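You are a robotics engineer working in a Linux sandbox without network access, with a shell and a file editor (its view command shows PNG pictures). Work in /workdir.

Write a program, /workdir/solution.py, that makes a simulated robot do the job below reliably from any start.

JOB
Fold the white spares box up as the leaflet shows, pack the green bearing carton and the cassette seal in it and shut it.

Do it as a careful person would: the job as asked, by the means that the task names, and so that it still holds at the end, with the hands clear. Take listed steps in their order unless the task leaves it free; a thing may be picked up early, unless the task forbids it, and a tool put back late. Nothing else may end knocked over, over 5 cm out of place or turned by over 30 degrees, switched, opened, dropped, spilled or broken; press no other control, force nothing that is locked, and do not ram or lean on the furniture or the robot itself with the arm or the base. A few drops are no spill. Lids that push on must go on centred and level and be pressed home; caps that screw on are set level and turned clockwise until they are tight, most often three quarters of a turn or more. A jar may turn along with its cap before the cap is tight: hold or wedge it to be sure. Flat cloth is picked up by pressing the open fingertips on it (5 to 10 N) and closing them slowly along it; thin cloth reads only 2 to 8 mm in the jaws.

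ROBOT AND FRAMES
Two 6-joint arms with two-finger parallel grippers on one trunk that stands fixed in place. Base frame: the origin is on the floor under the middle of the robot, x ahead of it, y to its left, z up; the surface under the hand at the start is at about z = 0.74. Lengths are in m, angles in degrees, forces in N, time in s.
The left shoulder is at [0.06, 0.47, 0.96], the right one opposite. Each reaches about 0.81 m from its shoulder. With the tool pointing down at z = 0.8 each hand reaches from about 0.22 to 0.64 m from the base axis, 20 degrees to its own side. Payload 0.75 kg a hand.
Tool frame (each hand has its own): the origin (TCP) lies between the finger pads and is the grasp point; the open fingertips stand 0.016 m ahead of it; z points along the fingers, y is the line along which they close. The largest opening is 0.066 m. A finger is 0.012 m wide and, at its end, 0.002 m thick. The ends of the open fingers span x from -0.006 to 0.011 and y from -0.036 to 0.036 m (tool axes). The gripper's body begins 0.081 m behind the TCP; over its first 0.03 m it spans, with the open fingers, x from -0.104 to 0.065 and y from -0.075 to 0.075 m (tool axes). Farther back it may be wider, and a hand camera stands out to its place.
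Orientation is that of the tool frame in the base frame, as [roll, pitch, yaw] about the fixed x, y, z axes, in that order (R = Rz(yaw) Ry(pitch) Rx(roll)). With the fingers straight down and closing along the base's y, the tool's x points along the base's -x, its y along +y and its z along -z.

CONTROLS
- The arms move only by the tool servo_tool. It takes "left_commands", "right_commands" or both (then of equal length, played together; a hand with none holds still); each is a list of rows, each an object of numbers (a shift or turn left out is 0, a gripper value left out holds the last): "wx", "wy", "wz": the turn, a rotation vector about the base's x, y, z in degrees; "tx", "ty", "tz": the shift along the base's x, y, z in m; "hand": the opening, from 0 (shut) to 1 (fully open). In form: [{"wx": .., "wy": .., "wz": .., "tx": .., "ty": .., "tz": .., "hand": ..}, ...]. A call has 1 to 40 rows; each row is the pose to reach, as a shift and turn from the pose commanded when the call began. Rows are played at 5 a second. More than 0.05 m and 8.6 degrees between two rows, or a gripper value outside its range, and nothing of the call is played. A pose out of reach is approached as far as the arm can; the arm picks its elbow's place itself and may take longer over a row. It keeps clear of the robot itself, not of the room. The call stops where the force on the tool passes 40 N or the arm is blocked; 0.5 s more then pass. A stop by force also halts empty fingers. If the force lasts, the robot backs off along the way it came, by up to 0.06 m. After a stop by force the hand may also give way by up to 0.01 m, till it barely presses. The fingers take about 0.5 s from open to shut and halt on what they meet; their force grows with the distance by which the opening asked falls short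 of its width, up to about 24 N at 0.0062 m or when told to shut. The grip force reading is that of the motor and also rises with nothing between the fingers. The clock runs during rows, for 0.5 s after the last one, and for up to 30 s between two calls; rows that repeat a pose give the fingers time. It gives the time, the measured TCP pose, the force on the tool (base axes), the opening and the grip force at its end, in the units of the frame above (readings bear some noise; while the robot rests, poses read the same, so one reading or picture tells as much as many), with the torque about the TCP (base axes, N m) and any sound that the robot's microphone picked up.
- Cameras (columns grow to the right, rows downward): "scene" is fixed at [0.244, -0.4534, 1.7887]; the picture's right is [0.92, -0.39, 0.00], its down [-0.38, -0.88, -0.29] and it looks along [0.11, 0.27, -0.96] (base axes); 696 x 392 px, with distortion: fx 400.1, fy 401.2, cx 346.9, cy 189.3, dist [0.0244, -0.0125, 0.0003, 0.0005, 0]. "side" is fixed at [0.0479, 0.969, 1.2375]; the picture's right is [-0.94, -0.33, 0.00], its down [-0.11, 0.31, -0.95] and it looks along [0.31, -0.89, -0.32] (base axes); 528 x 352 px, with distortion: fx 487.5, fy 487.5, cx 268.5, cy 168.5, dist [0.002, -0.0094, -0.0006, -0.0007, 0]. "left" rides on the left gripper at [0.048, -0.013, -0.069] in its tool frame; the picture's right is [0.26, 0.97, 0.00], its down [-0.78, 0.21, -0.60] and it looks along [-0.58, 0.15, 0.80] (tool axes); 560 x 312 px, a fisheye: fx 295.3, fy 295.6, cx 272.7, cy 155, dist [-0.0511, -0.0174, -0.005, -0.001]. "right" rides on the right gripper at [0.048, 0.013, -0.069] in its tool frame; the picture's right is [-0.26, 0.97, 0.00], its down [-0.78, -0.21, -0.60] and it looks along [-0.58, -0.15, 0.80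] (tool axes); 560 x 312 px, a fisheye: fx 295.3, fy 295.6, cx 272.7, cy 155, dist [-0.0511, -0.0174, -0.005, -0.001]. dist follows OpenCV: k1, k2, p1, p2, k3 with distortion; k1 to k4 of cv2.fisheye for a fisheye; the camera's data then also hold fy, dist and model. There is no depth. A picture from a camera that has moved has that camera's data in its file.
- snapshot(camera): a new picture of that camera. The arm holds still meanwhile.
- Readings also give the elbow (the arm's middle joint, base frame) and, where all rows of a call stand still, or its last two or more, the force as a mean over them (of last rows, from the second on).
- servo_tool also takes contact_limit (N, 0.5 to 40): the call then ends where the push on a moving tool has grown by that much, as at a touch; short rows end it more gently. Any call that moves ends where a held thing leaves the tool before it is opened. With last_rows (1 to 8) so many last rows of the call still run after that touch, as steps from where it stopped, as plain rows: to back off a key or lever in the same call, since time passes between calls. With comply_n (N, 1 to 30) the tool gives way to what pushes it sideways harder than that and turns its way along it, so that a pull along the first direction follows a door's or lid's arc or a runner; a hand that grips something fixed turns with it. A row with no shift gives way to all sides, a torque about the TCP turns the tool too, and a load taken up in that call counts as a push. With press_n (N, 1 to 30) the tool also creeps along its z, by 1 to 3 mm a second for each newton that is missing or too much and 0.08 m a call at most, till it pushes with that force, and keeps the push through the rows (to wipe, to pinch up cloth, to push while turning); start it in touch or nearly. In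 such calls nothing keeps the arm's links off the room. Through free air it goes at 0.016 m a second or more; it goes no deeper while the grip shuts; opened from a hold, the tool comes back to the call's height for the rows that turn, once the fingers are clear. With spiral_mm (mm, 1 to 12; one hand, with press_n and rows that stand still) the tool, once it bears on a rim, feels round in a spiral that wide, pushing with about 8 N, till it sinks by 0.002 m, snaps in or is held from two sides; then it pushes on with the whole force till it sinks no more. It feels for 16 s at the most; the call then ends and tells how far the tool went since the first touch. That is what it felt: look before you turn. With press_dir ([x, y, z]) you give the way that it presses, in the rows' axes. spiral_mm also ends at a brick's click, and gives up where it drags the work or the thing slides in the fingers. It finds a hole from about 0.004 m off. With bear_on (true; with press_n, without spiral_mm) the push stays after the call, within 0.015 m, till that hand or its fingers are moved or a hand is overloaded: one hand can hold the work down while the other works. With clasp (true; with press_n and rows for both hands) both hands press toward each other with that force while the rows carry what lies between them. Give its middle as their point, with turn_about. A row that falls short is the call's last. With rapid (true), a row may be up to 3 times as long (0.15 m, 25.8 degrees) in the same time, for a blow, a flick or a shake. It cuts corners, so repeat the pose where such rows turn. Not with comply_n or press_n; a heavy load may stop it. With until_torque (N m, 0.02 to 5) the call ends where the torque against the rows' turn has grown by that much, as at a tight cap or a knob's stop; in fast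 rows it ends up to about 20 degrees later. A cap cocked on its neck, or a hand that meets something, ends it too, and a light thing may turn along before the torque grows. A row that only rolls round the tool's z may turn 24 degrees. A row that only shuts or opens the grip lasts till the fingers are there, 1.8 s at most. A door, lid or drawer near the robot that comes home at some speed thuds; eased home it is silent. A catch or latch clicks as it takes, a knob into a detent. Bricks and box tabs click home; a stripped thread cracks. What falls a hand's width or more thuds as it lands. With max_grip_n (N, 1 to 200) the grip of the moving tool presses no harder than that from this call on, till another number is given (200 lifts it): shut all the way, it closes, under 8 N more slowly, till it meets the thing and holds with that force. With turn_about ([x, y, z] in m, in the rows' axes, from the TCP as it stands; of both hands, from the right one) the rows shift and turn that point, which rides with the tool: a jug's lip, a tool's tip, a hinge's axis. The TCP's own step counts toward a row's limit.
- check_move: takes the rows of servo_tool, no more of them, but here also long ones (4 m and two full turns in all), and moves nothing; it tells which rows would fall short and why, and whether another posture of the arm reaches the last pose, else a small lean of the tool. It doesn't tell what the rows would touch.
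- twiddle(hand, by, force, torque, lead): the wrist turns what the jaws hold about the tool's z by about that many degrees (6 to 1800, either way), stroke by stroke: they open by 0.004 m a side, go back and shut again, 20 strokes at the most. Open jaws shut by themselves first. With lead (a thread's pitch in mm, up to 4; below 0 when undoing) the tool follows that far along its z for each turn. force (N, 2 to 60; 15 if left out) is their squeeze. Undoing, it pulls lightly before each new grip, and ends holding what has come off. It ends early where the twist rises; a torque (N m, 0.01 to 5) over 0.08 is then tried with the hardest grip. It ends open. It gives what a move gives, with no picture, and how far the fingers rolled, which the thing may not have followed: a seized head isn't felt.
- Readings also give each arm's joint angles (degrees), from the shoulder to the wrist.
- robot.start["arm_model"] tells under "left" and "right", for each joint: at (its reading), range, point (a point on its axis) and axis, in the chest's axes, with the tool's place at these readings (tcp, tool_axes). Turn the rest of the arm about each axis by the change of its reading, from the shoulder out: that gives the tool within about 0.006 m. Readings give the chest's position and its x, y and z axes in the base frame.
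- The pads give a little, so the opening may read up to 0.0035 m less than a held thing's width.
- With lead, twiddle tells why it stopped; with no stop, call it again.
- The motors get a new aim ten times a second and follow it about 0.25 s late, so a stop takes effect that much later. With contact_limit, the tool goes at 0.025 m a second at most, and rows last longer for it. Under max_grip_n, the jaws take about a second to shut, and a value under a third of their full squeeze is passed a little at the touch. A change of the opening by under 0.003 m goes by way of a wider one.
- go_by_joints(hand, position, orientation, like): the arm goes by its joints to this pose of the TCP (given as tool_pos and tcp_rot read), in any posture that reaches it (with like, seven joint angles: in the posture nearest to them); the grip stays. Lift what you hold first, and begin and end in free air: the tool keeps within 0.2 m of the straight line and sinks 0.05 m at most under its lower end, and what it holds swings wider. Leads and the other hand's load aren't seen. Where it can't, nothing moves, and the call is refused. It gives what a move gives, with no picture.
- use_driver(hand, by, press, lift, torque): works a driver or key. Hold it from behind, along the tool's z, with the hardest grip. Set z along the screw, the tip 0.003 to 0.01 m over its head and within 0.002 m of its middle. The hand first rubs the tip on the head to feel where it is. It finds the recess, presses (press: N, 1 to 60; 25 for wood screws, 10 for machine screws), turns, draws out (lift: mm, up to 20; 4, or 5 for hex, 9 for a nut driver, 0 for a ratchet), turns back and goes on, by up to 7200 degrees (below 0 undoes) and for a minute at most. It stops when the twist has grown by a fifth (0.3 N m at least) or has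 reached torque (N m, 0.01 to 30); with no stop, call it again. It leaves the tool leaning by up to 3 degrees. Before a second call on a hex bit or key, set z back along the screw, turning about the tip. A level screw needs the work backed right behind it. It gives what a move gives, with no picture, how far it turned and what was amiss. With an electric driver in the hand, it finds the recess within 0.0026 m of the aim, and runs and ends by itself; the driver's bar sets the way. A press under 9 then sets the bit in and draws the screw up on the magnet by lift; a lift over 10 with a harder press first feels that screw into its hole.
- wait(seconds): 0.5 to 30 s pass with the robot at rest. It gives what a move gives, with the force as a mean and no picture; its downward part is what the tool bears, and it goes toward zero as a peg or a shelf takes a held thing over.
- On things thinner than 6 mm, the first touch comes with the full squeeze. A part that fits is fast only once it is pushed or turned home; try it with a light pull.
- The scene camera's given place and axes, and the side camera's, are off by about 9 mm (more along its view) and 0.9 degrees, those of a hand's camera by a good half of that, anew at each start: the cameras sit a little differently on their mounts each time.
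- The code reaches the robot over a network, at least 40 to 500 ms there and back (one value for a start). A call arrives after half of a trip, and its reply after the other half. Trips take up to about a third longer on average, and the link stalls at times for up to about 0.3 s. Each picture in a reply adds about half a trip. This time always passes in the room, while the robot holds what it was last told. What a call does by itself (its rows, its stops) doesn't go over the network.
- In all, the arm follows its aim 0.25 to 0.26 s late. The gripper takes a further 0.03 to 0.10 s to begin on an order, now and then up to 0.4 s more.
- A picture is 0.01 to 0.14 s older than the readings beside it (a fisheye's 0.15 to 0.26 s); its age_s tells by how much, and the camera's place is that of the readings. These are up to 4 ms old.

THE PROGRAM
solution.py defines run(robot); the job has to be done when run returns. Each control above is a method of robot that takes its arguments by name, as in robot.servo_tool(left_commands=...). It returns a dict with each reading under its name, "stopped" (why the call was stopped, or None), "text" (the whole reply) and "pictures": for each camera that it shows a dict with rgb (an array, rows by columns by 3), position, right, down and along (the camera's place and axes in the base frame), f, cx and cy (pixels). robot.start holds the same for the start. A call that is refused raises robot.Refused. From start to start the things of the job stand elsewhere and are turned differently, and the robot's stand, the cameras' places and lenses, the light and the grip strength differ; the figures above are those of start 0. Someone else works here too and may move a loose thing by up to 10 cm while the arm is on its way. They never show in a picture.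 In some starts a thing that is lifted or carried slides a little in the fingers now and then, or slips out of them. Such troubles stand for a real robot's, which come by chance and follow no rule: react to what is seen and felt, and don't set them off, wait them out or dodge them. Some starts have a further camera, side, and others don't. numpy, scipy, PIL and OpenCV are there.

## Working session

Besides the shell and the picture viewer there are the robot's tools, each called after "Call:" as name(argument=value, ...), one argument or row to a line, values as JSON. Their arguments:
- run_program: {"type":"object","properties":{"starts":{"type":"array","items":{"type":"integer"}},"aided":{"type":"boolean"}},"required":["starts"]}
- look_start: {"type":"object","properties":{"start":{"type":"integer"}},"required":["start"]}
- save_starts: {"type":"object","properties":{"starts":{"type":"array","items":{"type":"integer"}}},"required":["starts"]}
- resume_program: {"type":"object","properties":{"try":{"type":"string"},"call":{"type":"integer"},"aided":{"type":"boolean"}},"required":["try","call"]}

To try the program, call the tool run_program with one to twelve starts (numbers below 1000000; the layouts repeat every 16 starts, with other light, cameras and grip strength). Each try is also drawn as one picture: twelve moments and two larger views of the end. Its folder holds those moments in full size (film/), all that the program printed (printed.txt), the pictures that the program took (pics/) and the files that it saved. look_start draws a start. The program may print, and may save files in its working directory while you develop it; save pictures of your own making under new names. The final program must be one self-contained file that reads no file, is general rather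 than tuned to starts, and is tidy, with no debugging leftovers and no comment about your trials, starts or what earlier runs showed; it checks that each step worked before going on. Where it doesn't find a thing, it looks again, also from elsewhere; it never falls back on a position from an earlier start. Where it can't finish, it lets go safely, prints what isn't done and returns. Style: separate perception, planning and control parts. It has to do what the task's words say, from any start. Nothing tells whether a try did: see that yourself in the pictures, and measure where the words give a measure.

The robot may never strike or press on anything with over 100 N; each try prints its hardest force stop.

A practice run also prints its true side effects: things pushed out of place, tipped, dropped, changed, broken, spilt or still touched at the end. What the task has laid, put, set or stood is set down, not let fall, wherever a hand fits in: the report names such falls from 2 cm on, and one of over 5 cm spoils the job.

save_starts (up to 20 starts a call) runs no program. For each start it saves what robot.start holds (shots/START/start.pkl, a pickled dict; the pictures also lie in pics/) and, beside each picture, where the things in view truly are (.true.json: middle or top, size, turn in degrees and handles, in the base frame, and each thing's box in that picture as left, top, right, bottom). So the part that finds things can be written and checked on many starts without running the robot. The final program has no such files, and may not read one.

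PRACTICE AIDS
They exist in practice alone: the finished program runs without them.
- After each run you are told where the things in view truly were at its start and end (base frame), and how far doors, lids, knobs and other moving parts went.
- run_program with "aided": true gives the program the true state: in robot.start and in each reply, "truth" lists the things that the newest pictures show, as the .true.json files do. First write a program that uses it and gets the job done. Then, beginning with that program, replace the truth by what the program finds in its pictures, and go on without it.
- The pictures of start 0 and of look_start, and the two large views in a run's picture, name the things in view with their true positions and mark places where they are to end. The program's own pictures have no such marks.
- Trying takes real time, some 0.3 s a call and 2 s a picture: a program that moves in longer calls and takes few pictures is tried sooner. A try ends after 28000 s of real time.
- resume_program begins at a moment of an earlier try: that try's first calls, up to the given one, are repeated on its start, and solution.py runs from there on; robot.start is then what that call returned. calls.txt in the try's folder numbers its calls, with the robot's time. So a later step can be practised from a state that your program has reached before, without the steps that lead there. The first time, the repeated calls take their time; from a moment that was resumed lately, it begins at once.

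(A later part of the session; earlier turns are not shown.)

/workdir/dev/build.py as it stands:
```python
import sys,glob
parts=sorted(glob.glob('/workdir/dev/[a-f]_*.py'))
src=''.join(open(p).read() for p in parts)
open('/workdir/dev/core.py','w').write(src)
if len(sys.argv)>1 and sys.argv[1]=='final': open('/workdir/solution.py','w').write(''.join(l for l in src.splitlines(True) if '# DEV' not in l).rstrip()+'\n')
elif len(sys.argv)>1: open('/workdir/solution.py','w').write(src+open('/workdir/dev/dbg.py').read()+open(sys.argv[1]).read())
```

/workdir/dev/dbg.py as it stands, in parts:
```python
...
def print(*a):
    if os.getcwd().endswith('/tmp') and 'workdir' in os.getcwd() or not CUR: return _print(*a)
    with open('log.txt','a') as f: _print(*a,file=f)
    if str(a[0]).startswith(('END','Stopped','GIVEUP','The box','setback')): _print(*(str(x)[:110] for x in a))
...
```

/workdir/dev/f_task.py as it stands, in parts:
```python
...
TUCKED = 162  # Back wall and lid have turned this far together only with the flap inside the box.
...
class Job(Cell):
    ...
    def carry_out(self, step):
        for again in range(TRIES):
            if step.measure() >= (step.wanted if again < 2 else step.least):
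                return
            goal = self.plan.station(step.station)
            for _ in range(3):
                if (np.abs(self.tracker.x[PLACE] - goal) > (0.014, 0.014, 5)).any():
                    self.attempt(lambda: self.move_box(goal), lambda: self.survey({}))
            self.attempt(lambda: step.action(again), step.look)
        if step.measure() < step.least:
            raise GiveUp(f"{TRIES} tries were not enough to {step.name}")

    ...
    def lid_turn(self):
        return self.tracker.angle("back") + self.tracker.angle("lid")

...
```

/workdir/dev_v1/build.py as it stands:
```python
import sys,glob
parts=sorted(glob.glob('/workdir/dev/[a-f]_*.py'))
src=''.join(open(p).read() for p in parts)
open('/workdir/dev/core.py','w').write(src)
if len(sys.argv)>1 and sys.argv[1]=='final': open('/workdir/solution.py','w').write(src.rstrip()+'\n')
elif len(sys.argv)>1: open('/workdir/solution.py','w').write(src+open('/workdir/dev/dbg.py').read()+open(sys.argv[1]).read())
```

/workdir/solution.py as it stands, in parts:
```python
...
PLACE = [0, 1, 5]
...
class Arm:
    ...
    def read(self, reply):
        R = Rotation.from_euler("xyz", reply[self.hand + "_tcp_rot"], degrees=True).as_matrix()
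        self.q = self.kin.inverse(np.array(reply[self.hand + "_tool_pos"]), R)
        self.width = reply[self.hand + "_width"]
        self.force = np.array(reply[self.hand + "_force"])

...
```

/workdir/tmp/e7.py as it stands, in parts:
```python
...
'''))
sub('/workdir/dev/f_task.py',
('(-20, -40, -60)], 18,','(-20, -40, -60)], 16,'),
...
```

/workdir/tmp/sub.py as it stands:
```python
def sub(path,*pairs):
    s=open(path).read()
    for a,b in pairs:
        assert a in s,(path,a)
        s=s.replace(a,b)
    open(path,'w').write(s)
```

```bash
cd /workdir; ls runs/070_start124; cat tmp/lg.sh; grep -v "option\|side_grip" runs/070_start124/log.txt 2>/dev/null | cut -c1-200 | head -40
```

```text
calls.txt
ck_17.pkl
es_527.pkl
es_529.pkl
es_530.pkl
es_531.pkl
es_534.pkl
es_543.pkl
es_545.pkl
film
film.png
lags.pkl
log.txt
pics
printed.txt
solution.py
#!/bin/bash
# lg.sh run from to [width]
sed -e 's/  */ /g' -e 's/ mv |//' -e 's/the force on the tool.*//' -e 's/\[ /[/g' -e 's/ [0-9.]*s$//' /workdir/runs/$1/log.txt | awk "/^== $2 /{f=1} /^== $3 /{f=0} f" | cut -c1-${4:-170}
 527  est s0.80/252 box [350.  -93.   21.6] err [-2.   2.   0.6] back=87~0.6(0.98) lid=87~1.1(0.98) flap=72~1.3(0.94) 1.0s
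 527    bearing carton by scene: False q0.35 [ 0.5374  0.2114 13.    ] true ([0.377, -0.106, 0.753], 21.0)
 527    cassette seal by scene: False q0.35 [0.4429 0.1904 0.    ] true ([0.316, -0.055, 0.751], -113.0)
== 17 shut the lid: call 528 t=1489.00
setback: the right hand finds no posture with enough room
 529  est s0.80/239 box [350.  -93.   21.7] err [-2.   2.   0.7] 0.1s
 529    bearing carton by scene: False q0.35 [ 0.5374  0.2114 13.    ] true ([0.377, -0.106, 0.753], 21.0)
 529    cassette seal by scene: False q0.35 [0.4429 0.1904 0.    ] true ([0.316, -0.055, 0.751], -113.0)
setback: the right hand finds no posture with enough room
 530  est s0.80/239 box [350.  -93.   21.7] err [-2.   2.   0.7] 0.1s
 530    bearing carton by scene: False q0.35 [ 0.5374  0.2114 13.    ] true ([0.377, -0.106, 0.753], 21.0)
 530    cassette seal by scene: False q0.35 [0.4429 0.1904 0.    ] true ([0.316, -0.055, 0.751], -113.0)
setback: the right hand finds no posture with enough room
 531  est s0.81/252 box [350.1 -93.   21.7] err [-1.9  2.   0.7] 0.1s
 531    bearing carton by scene: False q0.35 [ 0.5374  0.2114 13.    ] true ([0.377, -0.106, 0.753], 21.0)
 531    cassette seal by scene: False q0.35 [0.4429 0.1904 0.    ] true ([0.316, -0.055, 0.751], -113.0)
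 534  est s0.85/149 l0.85/96 box [349.8 -92.1  21.7] err [-2.2  2.9  0.7] flap=72~1.3T90 0.1s
 538    mv | l [-1 56 54] e[-1.4  1.   0.2] F[ 1 -1  5] w0 back=88 far=89 ffe=90 fw=90 flap=87 front=89 inner=91 lid=93 near=89 nfe=90 nw=88 rim=88 [352 -95 741 21 0]
 540    mv | l [-1 58 49] e[-1.7  3.5 -5. ] F[-1  2  7] w0  [352 -95 741 21 0]
 543  est s0.85/252 box [349.1 -92.5  21.8] err [-2.9  1.5  0.8] back=88~0.8(0.98) lid=92~1.5(0.98) flap=67~2.5(0.89) 0.6s
 543    bearing carton by scene: False q0.35 [ 0.5374  0.2114 13.    ] true ([0.376, -0.105, 0.753], 21.0)
 543    cassette seal by scene: False q0.35 [0.4429 0.1904 0.    ] true ([0.316, -0.054, 0.751], -113.0)
 545  est s0.84/239 r0.79/178 box [349.5 -91.7  21.7] err [-2.5  2.3  0.7] back=87~0.7(0.92) lid=91~0.6(0.92) flap=68~1.2(0.97) 0.2s
END True 178.42519996503063
```

```bash
cd /workdir/tmp; python - <<'E'
from sub import sub
sub('/workdir/dev/f_task.py',
('''                if (np.abs(self.tracker.x[PLACE] - goal) > (0.014, 0.014, 5)).any():''','''                if self.lid_turn() < TUCKED and (np.abs(self.tracker.x[PLACE] - goal) > (0.014, 0.014, 5)).any():'''))
E
cd /workdir; python dev/build.py; (OMP_NUM_THREADS=1 ROOM=0 python dev/fake.py 13 > tmp/fk1.txt 2>&1 &) ; OMP_NUM_THREADS=1 ROOM=0 python dev/fake.py 2 2>&1 | tail -5 | cut -c1-160; sleep 3; tail -5 tmp/fk1.txt | cut -c1-160
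python dev/build.py final; cp solution.py tmp/final_071.py; awk 'length>120' solution.py | wc -l; grep -n "DEV\|open(\|pickle\|truth\|/workdir" solution.py; sed -n 1,32p solution.py; grep -n "  # \|^ *# " solution.py | grep -v "=====" | cut -c1-170; diff tmp/final_068.py solution.py | grep -c '^[<>]'
python - <<'E'
import ast,re
s=open('/workdir/solution.py').read(); t=ast.parse(s)
names=[n.name for n in ast.walk(t) if isinstance(n,(ast.FunctionDef,ast.ClassDef))]+[x.id for n in t.body if isinstance(n,ast.Assign) for tg in n.targets for x in ast.walk(tg) if isinstance(x,ast.Name)]+[a.asname or a.name for n in t.body if isinstance(n,(ast.Import,ast.ImportFrom)) for a in n.names]
print('unused:',[n for n in set(names) if len(re.findall(r'\b'+n+r'\b',s))<2])
E
```

```text
layout 2 edge 0.232
   rows 5413 sim s 1082.6 cpu 27
layout 13 edge 0.336
   rows 5311 sim s 1062.2 cpu 26
0
"""Fold the white spares box, pack the bearing carton and the cassette seal, and shut the box."""
from collections import namedtuple
from contextlib import suppress
from itertools import product

import cv2
import numpy as np
from scipy.ndimage import gaussian_filter, map_coordinates
from scipy.spatial.transform import Rotation

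# ======================================================================================
# Geometry: frames, the arms, the hands and the cameras
# ======================================================================================

HANDS = ("left", "right")
EX, EY, EZ = np.eye(3)
RAD = np.pi / 180
TABLE_Z = 0.740
TIP_AHEAD = 0.016
FULL_OPEN = 0.066


class GiveUp(Exception):
    """The job cannot be carried on."""


class Setback(Exception):
    """A step has gone wrong, and may be tried again."""


def unit(v):
    v = np.asarray(v, float)
12:# Geometry: frames, the arms, the hands and the cameras
192:# The box: panels and creases. Box frame: origin in the middle of the floor panel, x to the far
193:# side wall, y to the double front wall, z up from the middle of the card.
306:# Perception: one filter holds the box's place and folds, and the errors of arms and cameras
311:# What an edge of the card looks like: a brown cut face, a scored line, or before the table a face that is brighter
312:# (level), warmer (steep) or either (sloping).
509:    # ---- arms and cameras
616:    # ---- fitting
842:# Control: fingertip paths, with the joints' sag and friction made up for
1012:# Planning: postures, free paths, and the waypoints of each handgrip
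1380:        if rim + inner > 85:  # Pressing on a wall that is rolled this far would drag it over the ears.
1574:# Looking and reaching, as all steps share them
1769:# The job
1774:TUCKED = 162  # Back wall and lid have turned this far together only with the flap inside the box.
1868:            if hand == "left":  # It only brings the box within the right hand's reach.
1940:        for _ in range(3):  # Tabs that have jammed on the floor come free as the jaws take a new, lighter grip.
2053:        if self.tracker.angle("back") < 22:  # The lid lies too low for a finger to get behind it.
2066:        tracker.expect("flap", min(tracker.angle("flap"), 54), FAST / 2)  # A finger must not get inside the flap.
52
unused: ['__getitem__']
```

Call:
run_program(
  starts=[200,201,202,203,204,205,206,207,208,210,212,215],
)

```text
start 200: the program ran to its end; ended at 1596 s after 551 calls; force stops 0; side effects: none; picture: runs/071_start200/film.png
truly, at the start (base frame, m): white spares box middle [0.447, -0.102, 0.741], turned 179.0 degrees; green bearing carton middle [0.63, 0.25, 0.754], turned 57.0 degrees; white spares box inside top [0.447, -0.104, 0.743], turned 179.0 degrees; cassette seal middle [0.553, 0.307, 0.752], turned -126.0 degrees; white spares box inner wall middle [0.449, 0.081, 0.741], turned to 0.0 degrees (shut 90.0, open 0.0); white spares box wall top middle [0.449, 0.053, 0.741], turned to -0.0 degrees (shut 90.0, open 0.0); white spares box right front ear middle [0.327, 0.026, 0.741], turned to -0.0 degrees (shut 90.0, open 0.0); white spares box front wall middle [0.448, 0.024, 0.741], turned to -0.0 degrees (shut 90.0, open 0.0); white spares box right side middle [0.326, -0.101, 0.741], turned to 0.0 degrees (shut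 90.0, open 0.0); blue order tray middle [0.591, 0.278, 0.746], turned 54.0 degrees; white spares box left front ear middle [0.57, 0.024, 0.741], turned to -0.0 degrees (shut 90.0, open 0.0); white spares box right back ear middle [0.325, -0.227, 0.741], turned to 0.0 degrees (shut 90.0, open 0.0); white spares box back wall middle [0.446, -0.229, 0.741], turned to -0.0 degrees (shut 90.0, open 0.0); white spares box left side middle [0.569, -0.103, 0.741], turned to 0.0 degrees (shut 90.0, open 0.0); white spares box right lid wing middle [0.333, -0.353, 0.741], turned to 0.0 degrees (shut 90.0, open 0.0)
truly, at the end (base frame, m): white spares box middle [0.36, -0.112, 0.741], turned -162.0 degrees; green bearing carton middle [0.382, -0.126, 0.753], turned 18.0 degrees; white spares box inside top [0.36, -0.114, 0.743], turned -162.0 degrees; cassette seal middle [0.324, -0.072, 0.751], turned -180.0 degrees; teal t-shirt middle [0.473, 0.602, 0.794], its own corners (two of the hem, then the upper outer ends) [[0.533, 0.609, 0.746], [0.522, 0.635, 0.745], [0.554, 0.603, 0.758], [0.511, 0.698, 0.783]], the middle of its top edge [0.453, 0.652, 0.848], 10% lying open; grey laundry tote middle [0.58, 0.59, 0.782], turned 180.0 degrees; white spares box right back ear middle [0.326, -0.227, 0.767], turned to 89.5 degrees (shut 90.0, open 0.0); white spares box back wall middle [0.392, -0.21, 0.767], turned to 87.6 degrees (shut 90.0, open 0.0)
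truly, parts that move: white spares box inner wall turns from 90 (shut) to 0 (open) degrees: 0 at the start, 0 to 115.5 on the way, 95.1 at the end; white spares box wall top turns from 90 (shut) to 0 (open) degrees: -0 at the start, -0.2 to 85 on the way, 84 at the end; white spares box right front ear turns from 90 (shut) to 0 (open) degrees: -0 at the start, -17 to 122.3 on the way, 89.6 at the end; white spares box front wall turns from 90 (shut) to 0 (open) degrees: -0 at the start, -1.7 to 92.1 on the way, 89.5 at the end; white spares box right side turns from 90 (shut) to 0 (open) degrees: 0 at the start, 0 to 143.7 on the way, 89.6 at the end; white spares box left front ear turns from 90 (shut) to 0 (open) degrees: -0 at the start, -17.3 to 128.2 on the way, 89.6 at the end; white spares box right back ear turns from 90 (shut) to 0 (open) degrees: 0 at the start, -17.4 to 137.1 on the way, 89.5 at the end; white spares box back wall turns from 90 (shut) to 0 (open) degrees: -0 at the start, -1.8 to 90.5 on the way, 87.6 at the end
The box is folded, packed and shut.

start 201: the program ran to its end; ended at 1815 s after 589 calls; force stops 0; side effects: none; picture: runs/071_start201/film.png
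truly, at the start (base frame, m): white spares box middle [0.45, -0.102, 0.741], turned 170.0 degrees; green bearing carton middle [0.541, 0.289, 0.754], turned 96.0 degrees; white spares box inside top [0.45, -0.104, 0.743], turned 170.0 degrees; cassette seal middle [0.445, 0.284, 0.752], turned -87.0 degrees; white spares box right side middle [0.331, -0.08, 0.741], turned to 0.0 degrees (shut 90.0, open 0.0); white spares box right front ear middle [0.354, 0.045, 0.741], turned to -0.0 degrees (shut 90.0, open 0.0); white spares box right back ear middle [0.308, -0.204, 0.741], turned to 0.0 degrees (shut 90.0, open 0.0); white spares box front wall middle [0.473, 0.022, 0.741], turned to -0.0 degrees (shut 90.0, open 0.0); white spares box back wall middle [0.427, -0.227, 0.741], turned to -0.0 degrees (shut 90.0, open 0.0); white spares box wall top middle [0.478, 0.05, 0.741], turned to -0.0 degrees (shut 90.0, open 0.0); white spares box inner wall middle [0.483, 0.078, 0.741], turned to 0.0 degrees (shut 90.0, open 0.0); white spares box left side middle [0.57, -0.124, 0.741], turned to 0.0 degrees (shut 90.0, open 0.0); white spares box left front ear middle [0.593, 0.001, 0.741], turned to -0.0 degrees (shut 90.0, open 0.0); white spares box right lid wing middle [0.295, -0.33, 0.741], turned to 0.0 degrees (shut 90.0, open 0.0); white spares box left back ear middle [0.547, -0.248, 0.741], turned to 0.0 degrees (shut 90.0, open 0.0); white spares box lid middle [0.405, -0.346, 0.741], turned to 0.0 degrees (shut 90.0, open 0.0)
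truly, at the end (base frame, m): white spares box middle [0.358, -0.12, 0.741], turned -160.0 degrees; green bearing carton middle [0.382, -0.119, 0.753], turned 50.0 degrees; white spares box inside top [0.358, -0.122, 0.743], turned -160.0 degrees; cassette seal middle [0.322, -0.079, 0.751], turned -101.0 degrees; teal t-shirt middle [0.473, 0.602, 0.794], its own corners (two of the hem, then the upper outer ends) [[0.533, 0.609, 0.746], [0.522, 0.635, 0.745], [0.554, 0.603, 0.758], [0.511, 0.698, 0.783]], the middle of its top edge [0.453, 0.652, 0.848], 10% lying open; grey laundry tote middle [0.58, 0.59, 0.782], turned 180.0 degrees; white spares box right back ear middle [0.327, -0.236, 0.767], turned to 89.4 degrees (shut 90.0, open 0.0); blue order tray middle [0.495, 0.288, 0.746], turned 93.0 degrees; white spares box back wall middle [0.393, -0.217, 0.767], turned to 87.6 degrees (shut 90.0, open 0.0)
truly, parts that move: white spares box right side turns from 90 (shut) to 0 (open) degrees: 0 at the start, 0 to 143.6 on the way, 89.6 at the end; white spares box right front ear turns from 90 (shut) to 0 (open) degrees: -0 at the start, -16.7 to 128.2 on the way, 89.6 at the end; white spares box right back ear turns from 90 (shut) to 0 (open) degrees: 0 at the start, -17.1 to 141.2 on the way, 89.4 at the end; white spares box front wall turns from 90 (shut) to 0 (open) degrees: -0 at the start, -2.8 to 92 on the way, 89.4 at the end; white spares box back wall turns from 90 (shut) to 0 (open) degrees: -0 at the start, -1.3 to 90.5 on the way, 87.6 at the end; white spares box wall top turns from 90 (shut) to 0 (open) degrees: -0 at the start, -0.2 to 88.2 on the way, 87.2 at the end; white spares box inner wall turns from 90 (shut) to 0 (open) degrees: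 0 at the start, 0 to 110.1 on the way, 92 at the end; white spares box left side turns from 90 (shut) to 0 (open) degrees: 0 at the start, -0.3 to 140.4 on the way, 89.6 at the end
setback: a pose is out of reach
The box is folded, packed and shut.

start 202: the program ran to its end; ended at 1656 s after 532 calls; force stops 0; side effects: none; picture: runs/071_start202/film.png
truly, at the start (base frame, m): white spares box middle [0.402, -0.127, 0.741], turned -173.0 degrees; green bearing carton middle [0.475, 0.177, 0.754], turned -71.0 degrees; white spares box inside top [0.403, -0.129, 0.743], turned -173.0 degrees; cassette seal middle [0.567, 0.203, 0.752], turned 106.0 degrees; white spares box back wall middle [0.418, -0.253, 0.741], turned to -0.0 degrees (shut 90.0, open 0.0); white spares box right side middle [0.282, -0.142, 0.741], turned to 0.0 degrees (shut 90.0, open 0.0); white spares box right back ear middle [0.297, -0.267, 0.741], turned to 0.0 degrees (shut 90.0, open 0.0); white spares box left side middle [0.523, -0.113, 0.741], turned to 0.0 degrees (shut 90.0, open 0.0); white spares box left back ear middle [0.538, -0.238, 0.741], turned to 0.0 degrees (shut 90.0, open 0.0); white spares box front wall middle [0.387, -0.001, 0.741], turned to -0.0 degrees (shut 90.0, open 0.0); white spares box inner wall middle [0.38, 0.054, 0.741], turned to 0.0 degrees (shut 90.0, open 0.0); white spares box right front ear middle [0.266, -0.015, 0.741], turned to -0.0 degrees (shut 90.0, open 0.0); white spares box lid middle [0.432, -0.374, 0.741], turned to 0.0 degrees (shut 90.0, open 0.0); white spares box wall top middle [0.384, 0.027, 0.741], turned to -0.0 degrees (shut 90.0, open 0.0); white spares box right lid wing middle [0.322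, -0.391, 0.741], turned to 0.0 degrees (shut 90.0, open 0.0); white spares box left front ear middle [0.508, 0.014, 0.741], turned to -0.0 degrees (shut 90.0, open 0.0)
truly, at the end (base frame, m): white spares box middle [0.338, -0.121, 0.741], turned -159.0 degrees; green bearing carton middle [0.361, -0.133, 0.753], turned -56.0 degrees; white spares box inside top [0.338, -0.123, 0.743], turned -159.0 degrees; cassette seal middle [0.301, -0.087, 0.751], turned 62.0 degrees; teal t-shirt middle [0.423, 0.552, 0.794], its own corners (two of the hem, then the upper outer ends) [[0.483, 0.559, 0.746], [0.472, 0.585, 0.745], [0.504, 0.553, 0.758], [0.461, 0.648, 0.783]], the middle of its top edge [0.403, 0.602, 0.848], 10% lying open; grey laundry tote middle [0.53, 0.54, 0.782], turned 180.0 degrees; white spares box right back ear middle [0.31, -0.238, 0.767], turned to 89.5 degrees (shut 90.0, open 0.0); white spares box back wall middle [0.375, -0.217, 0.767], turned to 87.6 degrees (shut 90.0, open 0.0); red t-shirt middle [0.64, 0.531, 0.796], its own corners (two of the hem, then the upper outer ends) [[0.701, 0.468, 0.745], [0.694, 0.515, 0.746], [0.643, 0.65, 0.745], [0.736, 0.531, 0.745]], the middle of its top edge [0.634, 0.598, 0.817], 12% lying open; orange cloth middle [0.611, -0.698, 0.758], its own corners [[0.595, -0.716, 0.741], [0.55, -0.639, 0.741], [0.63, -0.608, 0.741], [0.65, -0.773, 0.741]], 26% lying open
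truly, parts that move: white spares box back wall turns from 90 (shut) to 0 (open) degrees: -0 at the start, -1.5 to 90.5 on the way, 87.6 at the end; white spares box right side turns from 90 (shut) to 0 (open) degrees: 0 at the start, 0 to 145.8 on the way, 89.6 at the end; white spares box right back ear turns from 90 (shut) to 0 (open) degrees: 0 at the start, -26.9 to 136.7 on the way, 89.5 at the end; white spares box left side turns from 90 (shut) to 0 (open) degrees: 0 at the start, 0 to 143.2 on the way, 89.6 at the end; white spares box left back ear turns from 90 (shut) to 0 (open) degrees: 0 at the start, -15.6 to 141.9 on the way, 89.5 at the end; white spares box front wall turns from 90 (shut) to 0 (open) degrees: -0 at the start, -1.7 to 91.1 on the way, 89.4 at the end; white spares box inner wall turns from 90 (shut) to 0 (open) degrees: 0 at the start, 0 to 120.6 on the way, 92.4 at the end; white spares box right front ear turns from 90 (shut) to 0 (open) degrees: -0 at the start, -26.9 to 127 on the way, 89.6 at the end
The box is folded, packed and shut.

start 203: the program ran to its end; ended at 1561 s after 559 calls; force stops 0; side effects: none; picture: runs/071_start203/film.png
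truly, at the start (base frame, m): white spares box middle [0.476, -0.253, 0.741], turned 171.0 degrees; green bearing carton middle [0.411, 0.088, 0.754], turned -12.0 degrees; white spares box inside top [0.475, -0.254, 0.743], turned 171.0 degrees; cassette seal middle [0.436, 0.18, 0.752], turned 165.0 degrees; white spares box right front ear middle [0.377, -0.107, 0.741], turned to -0.0 degrees (shut 90.0, open 0.0); white spares box right side middle [0.356, -0.233, 0.741], turned to 0.0 degrees (shut 90.0, open 0.0); white spares box front wall middle [0.496, -0.128, 0.741], turned to -0.0 degrees (shut 90.0, open 0.0); white spares box wall top middle [0.501, -0.1, 0.741], turned to -0.0 degrees (shut 90.0, open 0.0); white spares box inner wall middle [0.506, -0.072, 0.741], turned to 0.0 degrees (shut 90.0, open 0.0); white spares box right back ear middle [0.335, -0.357, 0.741], turned to 0.0 degrees (shut 90.0, open 0.0); blue order tray middle [0.423, 0.134, 0.746], turned -15.0 degrees; white spares box back wall middle [0.455, -0.378, 0.741], turned to -0.0 degrees (shut 90.0, open 0.0); white spares box left front ear middle [0.616, -0.147, 0.741], turned to -0.0 degrees (shut 90.0, open 0.0); white spares box left side middle [0.596, -0.273, 0.741], turned to 0.0 degrees (shut 90.0, open 0.0); white spares box right lid wing middle [0.324, -0.483, 0.741], turned to 0.0 degrees (shut 90.0, open 0.0)
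truly, at the end (base frame, m): white spares box middle [0.346, -0.124, 0.741], turned -160.0 degrees; green bearing carton middle [0.366, -0.134, 0.753], turned -54.0 degrees; white spares box inside top [0.347, -0.126, 0.743], turned -160.0 degrees; cassette seal middle [0.308, -0.083, 0.751], turned 132.0 degrees; teal t-shirt middle [0.423, 0.452, 0.794], its own corners (two of the hem, then the upper outer ends) [[0.483, 0.459, 0.746], [0.472, 0.485, 0.745], [0.504, 0.453, 0.758], [0.461, 0.548, 0.783]], the middle of its top edge [0.403, 0.502, 0.848], 10% lying open; grey laundry tote middle [0.53, 0.44, 0.782], turned 180.0 degrees; white spares box right back ear middle [0.315, -0.24, 0.767], turned to 89.5 degrees (shut 90.0, open 0.0); white spares box back wall middle [0.381, -0.221, 0.767], turned to 87.6 degrees (shut 90.0, open 0.0); red t-shirt middle [0.64, 0.431, 0.796], its own corners (two of the hem, then the upper outer ends) [[0.701, 0.368, 0.745], [0.694, 0.415, 0.746], [0.643, 0.55, 0.745], [0.736, 0.431, 0.745]], the middle of its top edge [0.634, 0.498, 0.817], 12% lying open
truly, parts that move: white spares box right front ear turns from 90 (shut) to 0 (open) degrees: -0 at the start, -20.7 to 127.1 on the way, 89.6 at the end; white spares box right side turns from 90 (shut) to 0 (open) degrees: 0 at the start, 0 to 145.1 on the way, 89.6 at the end; white spares box front wall turns from 90 (shut) to 0 (open) degrees: -0 at the start, -1.3 to 91.2 on the way, 89.5 at the end; white spares box wall top turns from 90 (shut) to 0 (open) degrees: -0 at the start, -0.2 to 84.6 on the way, 83.9 at the end; white spares box inner wall turns from 90 (shut) to 0 (open) degrees: 0 at the start, 0 to 120.7 on the way, 95.3 at the end; white spares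 box right back ear turns from 90 (shut) to 0 (open) degrees: 0 at the start, -21.1 to 141 on the way, 89.5 at the end; white spares box back wall turns from 90 (shut) to 0 (open) degrees: -0 at the start, -1.5 to 90.5 on the way, 87.6 at the end; white spares box left front ear turns from 90 (shut) to 0 (open) degrees: -0 at the start, -17.2 to 128.5 on the way, 89.6 at the end
The box is folded, packed and shut.

start 204: the program ran to its end; ended at 1716 s after 549 calls; force stops 0; side effects: none; picture: runs/071_start204/film.png
truly, at the start (base frame, m): white spares box middle [0.446, -0.098, 0.741], turned -178.0 degrees; green bearing carton middle [0.545, 0.205, 0.754], turned 103.0 degrees; white spares box inside top [0.446, -0.1, 0.743], turned -178.0 degrees; cassette seal middle [0.45, 0.188, 0.752], turned -80.0 degrees; white spares box right side middle [0.325, -0.102, 0.741], turned to 0.0 degrees (shut 90.0, open 0.0); white spares box right back ear middle [0.329, -0.228, 0.741], turned to 0.0 degrees (shut 90.0, open 0.0); blue order tray middle [0.497, 0.196, 0.746], turned 100.0 degrees; white spares box inner wall middle [0.441, 0.085, 0.741], turned to 0.0 degrees (shut 90.0, open 0.0); white spares box back wall middle [0.45, -0.225, 0.741], turned to -0.0 degrees (shut 90.0, open 0.0); white spares box wall top middle [0.442, 0.057, 0.741], turned to -0.0 degrees (shut 90.0, open 0.0); white spares box right front ear middle [0.321, 0.025, 0.741], turned to -0.0 degrees (shut 90.0, open 0.0); white spares box front wall middle [0.442, 0.028, 0.741], turned to -0.0 degrees (shut 90.0, open 0.0); white spares box right lid wing middle [0.343, -0.353, 0.741], turned to 0.0 degrees (shut 90.0, open 0.0); white spares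 box lid middle [0.454, -0.346, 0.741], turned to 0.0 degrees (shut 90.0, open 0.0); white spares box left side middle [0.568, -0.094, 0.741], turned to 0.0 degrees (shut 90.0, open 0.0); white spares box left front ear middle [0.564, 0.033, 0.741], turned to -0.0 degrees (shut 90.0, open 0.0)
truly, at the end (base frame, m): white spares box middle [0.359, -0.111, 0.741], turned -161.0 degrees; green bearing carton middle [0.384, -0.126, 0.753], turned 34.0 degrees; white spares box inside top [0.36, -0.113, 0.743], turned -161.0 degrees; cassette seal middle [0.323, -0.073, 0.751], turned -114.0 degrees; teal t-shirt middle [0.473, 0.502, 0.794], its own corners (two of the hem, then the upper outer ends) [[0.533, 0.509, 0.746], [0.522, 0.535, 0.745], [0.554, 0.503, 0.758], [0.511, 0.598, 0.783]], the middle of its top edge [0.453, 0.552, 0.848], 10% lying open; grey laundry tote middle [0.58, 0.49, 0.782], turned 180.0 degrees; white spares box right back ear middle [0.327, -0.227, 0.767], turned to 89.5 degrees (shut 90.0, open 0.0); white spares box back wall middle [0.393, -0.208, 0.767], turned to 87.6 degrees (shut 90.0, open 0.0)
truly, parts that move: white spares box right side turns from 90 (shut) to 0 (open) degrees: 0 at the start, 0 to 144.4 on the way, 89.6 at the end; white spares box right back ear turns from 90 (shut) to 0 (open) degrees: 0 at the start, -19.2 to 140.9 on the way, 89.5 at the end; white spares box inner wall turns from 90 (shut) to 0 (open) degrees: 0 at the start, 0 to 110.4 on the way, 89.5 at the end; white spares box back wall turns from 90 (shut) to 0 (open) degrees: -0 at the start, -1.3 to 90.5 on the way, 87.6 at the end; white spares box wall top turns from 90 (shut) to 0 (open) degrees: -0 at the start, -0.2 to 90.5 on the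 way, 89.7 at the end; white spares box right front ear turns from 90 (shut) to 0 (open) degrees: -0 at the start, -18.8 to 123.4 on the way, 89.6 at the end; white spares box front wall turns from 90 (shut) to 0 (open) degrees: -0 at the start, -1.8 to 91 on the way, 89.4 at the end; white spares box right lid wing turns from 90 (shut) to 0 (open) degrees: 0 at the start, 0 to 147.1 on the way, 87.9 at the end
The box is folded, packed and shut.

start 205: the program ran to its end; ended at 1598 s after 603 calls; force stops 0; side effects: none; picture: runs/071_start205/film.png
truly, at the start (base frame, m): white spares box middle [0.493, -0.195, 0.741], turned -162.0 degrees; green bearing carton middle [0.456, 0.095, 0.754], turned -37.0 degrees; white spares box inside top [0.494, -0.197, 0.743], turned -162.0 degrees; cassette seal middle [0.518, 0.168, 0.752], turned 140.0 degrees; white spares box right front ear middle [0.338, -0.111, 0.741], turned to -0.0 degrees (shut 90.0, open 0.0); white spares box right side middle [0.377, -0.232, 0.741], turned to 0.0 degrees (shut 90.0, open 0.0); blue order tray middle [0.487, 0.131, 0.746], turned -40.0 degrees; white spares box inner wall middle [0.437, -0.021, 0.741], turned to 0.0 degrees (shut 90.0, open 0.0); white spares box front wall middle [0.454, -0.074, 0.741], turned to -0.0 degrees (shut 90.0, open 0.0); white spares box wall top middle [0.445, -0.047, 0.741], turned to -0.0 degrees (shut 90.0, open 0.0); white spares box right back ear middle [0.416, -0.352, 0.741], turned to 0.0 degrees (shut 90.0, open 0.0); white spares box left front ear middle [0.57, -0.036, 0.741], turned to -0.0 degrees (shut 90.0, open 0.0); white spares box back wall middle [0.532, -0.316, 0.741], turned to -0.0 degrees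 (shut 90.0, open 0.0); white spares box left side middle [0.609, -0.158, 0.741], turned to 0.0 degrees (shut 90.0, open 0.0); teal t-shirt middle [0.522, 0.453, 0.794], its own corners (two of the hem, then the upper outer ends) [[0.583, 0.459, 0.746], [0.571, 0.485, 0.745], [0.603, 0.453, 0.758], [0.561, 0.548, 0.783]], the middle of its top edge [0.503, 0.502, 0.848], 10% lying open
truly, at the end (base frame, m): white spares box middle [0.39, -0.095, 0.741], turned -161.0 degrees; green bearing carton middle [0.416, -0.109, 0.753], turned 34.0 degrees; white spares box inside top [0.39, -0.097, 0.743], turned -161.0 degrees; cassette seal middle [0.357, -0.052, 0.751], turned 102.0 degrees; teal t-shirt middle [0.522, 0.453, 0.794], its own corners (two of the hem, then the upper outer ends) [[0.583, 0.459, 0.746], [0.571, 0.485, 0.745], [0.603, 0.453, 0.758], [0.561, 0.548, 0.783]], the middle of its top edge [0.503, 0.502, 0.848], 10% lying open; white spares box right back ear middle [0.357, -0.21, 0.767], turned to 89.6 degrees (shut 90.0, open 0.0); grey laundry tote middle [0.63, 0.44, 0.782], turned -180.0 degrees
truly, parts that move: white spares box right front ear turns from 90 (shut) to 0 (open) degrees: -0 at the start, -18 to 123.4 on the way, 89.6 at the end; white spares box right side turns from 90 (shut) to 0 (open) degrees: 0 at the start, -0.1 to 144.1 on the way, 89.5 at the end; white spares box inner wall turns from 90 (shut) to 0 (open) degrees: 0 at the start, 0 to 120.5 on the way, 96 at the end; white spares box front wall turns from 90 (shut) to 0 (open) degrees: -0 at the start, -2.9 to 91.3 on the way, 89.5 at the end; white spares box wall top turns from 90 (shut) to 0 (open) degrees: -0 at the start, -0.1 to 84.2 on the way, 83.3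 at the end; white spares box right back ear turns from 90 (shut) to 0 (open) degrees: 0 at the start, -18.4 to 136.4 on the way, 89.6 at the end; white spares box left front ear turns from 90 (shut) to 0 (open) degrees: -0 at the start, -17.6 to 127.8 on the way, 89.6 at the end; white spares box back wall turns from 90 (shut) to 0 (open) degrees: -0 at the start, -2.4 to 90.5 on the way, 87.6 at the end
The box is folded, packed and shut.

start 206: the program ran to its end; ended at 1640 s after 595 calls; force stops 0; side effects: none; picture: runs/071_start206/film.png
truly, at the start (base frame, m): white spares box middle [0.461, -0.232, 0.741], turned -169.0 degrees; green bearing carton middle [0.437, 0.081, 0.754], turned 61.0 degrees; white spares box inside top [0.461, -0.234, 0.743], turned -169.0 degrees; cassette seal middle [0.356, 0.131, 0.752], turned -122.0 degrees; blue order tray middle [0.396, 0.106, 0.746], turned 58.0 degrees; white spares box right side middle [0.341, -0.255, 0.741], turned to 0.0 degrees (shut 90.0, open 0.0); white spares box inner wall middle [0.426, -0.052, 0.741], turned to 0.0 degrees (shut 90.0, open 0.0); white spares box right front ear middle [0.317, -0.13, 0.741], turned to -0.0 degrees (shut 90.0, open 0.0); white spares box wall top middle [0.432, -0.08, 0.741], turned to -0.0 degrees (shut 90.0, open 0.0); white spares box right back ear middle [0.365, -0.379, 0.741], turned to 0.0 degrees (shut 90.0, open 0.0); white spares box front wall middle [0.437, -0.107, 0.741], turned to -0.0 degrees (shut 90.0, open 0.0); white spares box back wall middle [0.485, -0.357, 0.741], turned to -0.0 degrees (shut 90.0, open 0.0); white spares box left front ear middle [0.556, -0.084, 0.741], turned to -0.0 degrees (shut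 90.0, open 0.0); white spares box left side middle [0.58, -0.209, 0.741], turned to 0.0 degrees (shut 90.0, open 0.0); white spares box right lid wing middle [0.398, -0.5, 0.741], turned to 0.0 degrees (shut 90.0, open 0.0); white spares box left back ear middle [0.604, -0.333, 0.741], turned to 0.0 degrees (shut 90.0, open 0.0)
truly, at the end (base frame, m): white spares box middle [0.345, -0.129, 0.741], turned -160.0 degrees; green bearing carton middle [0.369, -0.143, 0.753], turned 126.0 degrees; white spares box inside top [0.346, -0.13, 0.743], turned -160.0 degrees; cassette seal middle [0.31, -0.088, 0.751], turned -142.0 degrees; teal t-shirt middle [0.422, 0.453, 0.794], its own corners (two of the hem, then the upper outer ends) [[0.483, 0.459, 0.746], [0.471, 0.485, 0.745], [0.503, 0.453, 0.758], [0.461, 0.548, 0.783]], the middle of its top edge [0.403, 0.502, 0.848], 10% lying open; grey laundry tote middle [0.53, 0.44, 0.782], turned -180.0 degrees; white spares box right back ear middle [0.315, -0.245, 0.767], turned to 89.5 degrees (shut 90.0, open 0.0); white spares box back wall middle [0.381, -0.225, 0.767], turned to 87.6 degrees (shut 90.0, open 0.0); white spares box right lid wing middle [0.261, -0.165, 0.768], turned to 90.6 degrees (shut 90.0, open 0.0); red t-shirt middle [0.64, 0.431, 0.796], its own corners (two of the hem, then the upper outer ends) [[0.701, 0.368, 0.745], [0.694, 0.416, 0.746], [0.643, 0.55, 0.745], [0.735, 0.431, 0.745]], the middle of its top edge [0.634, 0.499, 0.817], 12% lying open
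truly, parts that move: white spares box right side turns from 90 (shut) to 0 (open) degrees: 0 at the start, 0 to 144.2 on the way, 89.6 at the end; white spares box inner wall turns from 90 (shut) to 0 (open) degrees: 0 at the start, 0 to 111 on the way, 90.5 at the end; white spares box right front ear turns from 90 (shut) to 0 (open) degrees: -0 at the start, -18.3 to 122.9 on the way, 89.6 at the end; white spares box wall top turns from 90 (shut) to 0 (open) degrees: -0 at the start, -0.2 to 89.3 on the way, 88.7 at the end; white spares box right back ear turns from 90 (shut) to 0 (open) degrees: 0 at the start, -18.7 to 136.8 on the way, 89.5 at the end; white spares box front wall turns from 90 (shut) to 0 (open) degrees: -0 at the start, -2.1 to 91.7 on the way, 89.4 at the end; white spares box back wall turns from 90 (shut) to 0 (open) degrees: -0 at the start, -1 to 90.5 on the way, 87.6 at the end; white spares box left front ear turns from 90 (shut) to 0 (open) degrees: -0 at the start, -17.3 to 128.6 on the way, 89.6 at the end
The box is folded, packed and shut.

start 207: the program ran to its end; ended at 1908 s after 633 calls; force stops 1, the hardest at 40 N; side effects: none; picture: runs/071_start207/film.png
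truly, at the start (base frame, m): white spares box middle [0.452, -0.087, 0.741], turned 178.0 degrees; green bearing carton middle [0.61, 0.301, 0.754], turned 177.0 degrees; white spares box inside top [0.451, -0.089, 0.743], turned 178.0 degrees; cassette seal middle [0.601, 0.205, 0.752], turned -6.0 degrees; white spares box right side middle [0.33, -0.083, 0.741], turned to 0.0 degrees (shut 90.0, open 0.0); teal t-shirt middle [0.473, 0.602, 0.794], its own corners (two of the hem, then the upper outer ends) [[0.533, 0.609, 0.746], [0.522, 0.635, 0.745], [0.554, 0.603, 0.758], [0.511, 0.698, 0.783]], the middle of its top edge [0.453, 0.652, 0.848], 10% lying open; white spares box right back ear middle [0.325, -0.209, 0.741], turned to 0.0 degrees (shut 90.0, open 0.0); white spares box right front ear middle [0.335, 0.045, 0.741], turned to -0.0 degrees (shut 90.0, open 0.0); white spares box back wall middle [0.447, -0.214, 0.741], turned to -0.0 degrees (shut 90.0, open 0.0); white spares box front wall middle [0.456, 0.04, 0.741], turned to -0.0 degrees (shut 90.0, open 0.0); white spares box wall top middle [0.457, 0.068, 0.741], turned to -0.0 degrees (shut 90.0, open 0.0); white spares box right lid wing middle [0.33, -0.334, 0.741], turned to 0.0 degrees (shut 90.0, open 0.0); white spares box inner wall middle [0.458, 0.096, 0.741], turned to 0.0 degrees (shut 90.0, open 0.0); grey laundry tote middle [0.58, 0.59, 0.782], turned 180.0 degrees; white spares box lid middle [0.442, -0.335, 0.741], turned to 0.0 degrees (shut 90.0, open 0.0); white spares box left side middle [0.573, -0.092, 0.741], turned to 0.0 degrees (shut 90.0, open 0.0)
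truly, at the end (base frame, m): white spares box middle [0.345, -0.117, 0.741], turned -161.0 degrees; white spares box inside top [0.346, -0.119, 0.743], turned -161.0 degrees; cassette seal middle [0.307, -0.079, 0.751], turned -54.0 degrees; teal t-shirt middle [0.473, 0.602, 0.794], its own corners (two of the hem, then the upper outer ends) [[0.533, 0.609, 0.746], [0.522, 0.635, 0.745], [0.554, 0.603, 0.758], [0.511, 0.698, 0.783]], the middle of its top edge [0.453, 0.652, 0.848], 10% lying open; white spares box right back ear middle [0.312, -0.233, 0.767], turned to 89.6 degrees (shut 90.0, open 0.0); grey laundry tote middle [0.58, 0.59, 0.782], turned 180.0 degrees; white spares box back wall middle [0.378, -0.215, 0.767], turned to 87.6 degrees (shut 90.0, open 0.0)
truly, parts that move: white spares box right side turns from 90 (shut) to 0 (open) degrees: 0 at the start, 0 to 144.7 on the way, 89.6 at the end; white spares box right back ear turns from 90 (shut) to 0 (open) degrees: 0 at the start, -20 to 141 on the way, 89.6 at the end; white spares box right front ear turns from 90 (shut) to 0 (open) degrees: -0 at the start, -19.6 to 126.8 on the way, 89.6 at the end; white spares box back wall turns from 90 (shut) to 0 (open) degrees: -0 at the start, -1.9 to 90.5 on the way, 87.6 at the end; white spares box front wall turns from 90 (shut) to 0 (open) degrees: -0 at the start, -1.3 to 91.2 on the way, 89.4 at the end; white spares box wall top turns from 90 (shut) to 0 (open) degrees: -0 at the start, -0.2 to 87.5 on the way, 86 at the end; white spares box right lid wing turns from 90 (shut) to 0 (open) degrees: 0 at the start, 0 to 146.8 on the way, 87.9 at the end; white spares box inner wall turns from 90 (shut) to 0 (open) degrees: 0 at the start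, 0 to 120.9 on the way, 93.2 at the end
The box is folded, packed and shut.

start 208: the program ran to its end; ended at 1853 s after 597 calls; force stops 0; side effects: none; picture: runs/071_start208/film.png
truly, at the start (base frame, m): white spares box middle [0.514, -0.236, 0.741], turned 172.0 degrees; green bearing carton middle [0.369, 0.177, 0.754], turned -149.0 degrees; white spares box inside top [0.514, -0.237, 0.743], turned 172.0 degrees; cassette seal middle [0.414, 0.093, 0.752], turned 28.0 degrees; blue order tray middle [0.392, 0.135, 0.746], turned -152.0 degrees; white spares box right side middle [0.393, -0.219, 0.741], turned to 0.0 degrees (shut 90.0, open 0.0); white spares box right front ear middle [0.411, -0.093, 0.741], turned to -0.0 degrees (shut 90.0, open 0.0); white spares box inner wall middle [0.539, -0.054, 0.741], turned to 0.0 degrees (shut 90.0, open 0.0); white spares box right back ear middle [0.376, -0.344, 0.741], turned to 0.0 degrees (shut 90.0, open 0.0); white spares box wall top middle [0.535, -0.082, 0.741], turned to -0.0 degrees (shut 90.0, open 0.0); white spares box front wall middle [0.531, -0.11, 0.741], turned to -0.0 degrees (shut 90.0, open 0.0); white spares box back wall middle [0.496, -0.361, 0.741], turned to -0.0 degrees (shut 90.0, open 0.0)
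truly, at the end (base frame, m): white spares box middle [0.343, -0.133, 0.741], turned -160.0 degrees; green bearing carton middle [0.365, -0.139, 0.753], turned 126.0 degrees; white spares box inside top [0.344, -0.134, 0.743], turned -160.0 degrees; cassette seal middle [0.307, -0.094, 0.751], turned 5.0 degrees; teal t-shirt middle [0.423, 0.452, 0.794], its own corners (two of the hem, then the upper outer ends) [[0.483, 0.459, 0.746], [0.472, 0.485, 0.745], [0.504, 0.453, 0.758], [0.461, 0.548, 0.783]], the middle of its top edge [0.403, 0.502, 0.848], 10% lying open; grey laundry tote middle [0.53, 0.44, 0.782], turned 180.0 degrees; white spares box right back ear middle [0.313, -0.249, 0.767], turned to 89.6 degrees (shut 90.0, open 0.0); white spares box back wall middle [0.379, -0.229, 0.767], turned to 87.6 degrees (shut 90.0, open 0.0); red t-shirt middle [0.64, 0.431, 0.796], its own corners (two of the hem, then the upper outer ends) [[0.701, 0.368, 0.745], [0.694, 0.415, 0.746], [0.643, 0.55, 0.745], [0.736, 0.431, 0.745]], the middle of its top edge [0.634, 0.498, 0.817], 12% lying open
truly, parts that move: white spares box right side turns from 90 (shut) to 0 (open) degrees: 0 at the start, -0.1 to 144.6 on the way, 89.6 at the end; white spares box right front ear turns from 90 (shut) to 0 (open) degrees: -0 at the start, -19.4 to 127.9 on the way, 89.6 at the end; white spares box inner wall turns from 90 (shut) to 0 (open) degrees: 0 at the start, 0 to 109.7 on the way, 91.7 at the end; white spares box right back ear turns from 90 (shut) to 0 (open) degrees: 0 at the start, -19.8 to 140.7 on the way, 89.6 at the end; white spares box wall top turns from 90 (shut) to 0 (open) degrees: -0 at the start, -0.2 to 92 on the way, 87.5 at the end; white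 spares box front wall turns from 90 (shut) to 0 (open) degrees: -0 at the start, -1.4 to 90.9 on the way, 89.4 at the end; white spares box back wall turns from 90 (shut) to 0 (open) degrees: -0 at the start, -0.8 to 90.5 on the way, 87.6 at the end; white spares box right lid wing turns from 90 (shut) to 0 (open) degrees: 0 at the start, 0 to 147.5 on the way, 87.9 at the end
The box is folded, packed and shut.

start 210: the program ran to its end; ended at 1710 s after 572 calls; force stops 0; side effects: none; picture: runs/071_start210/film.png
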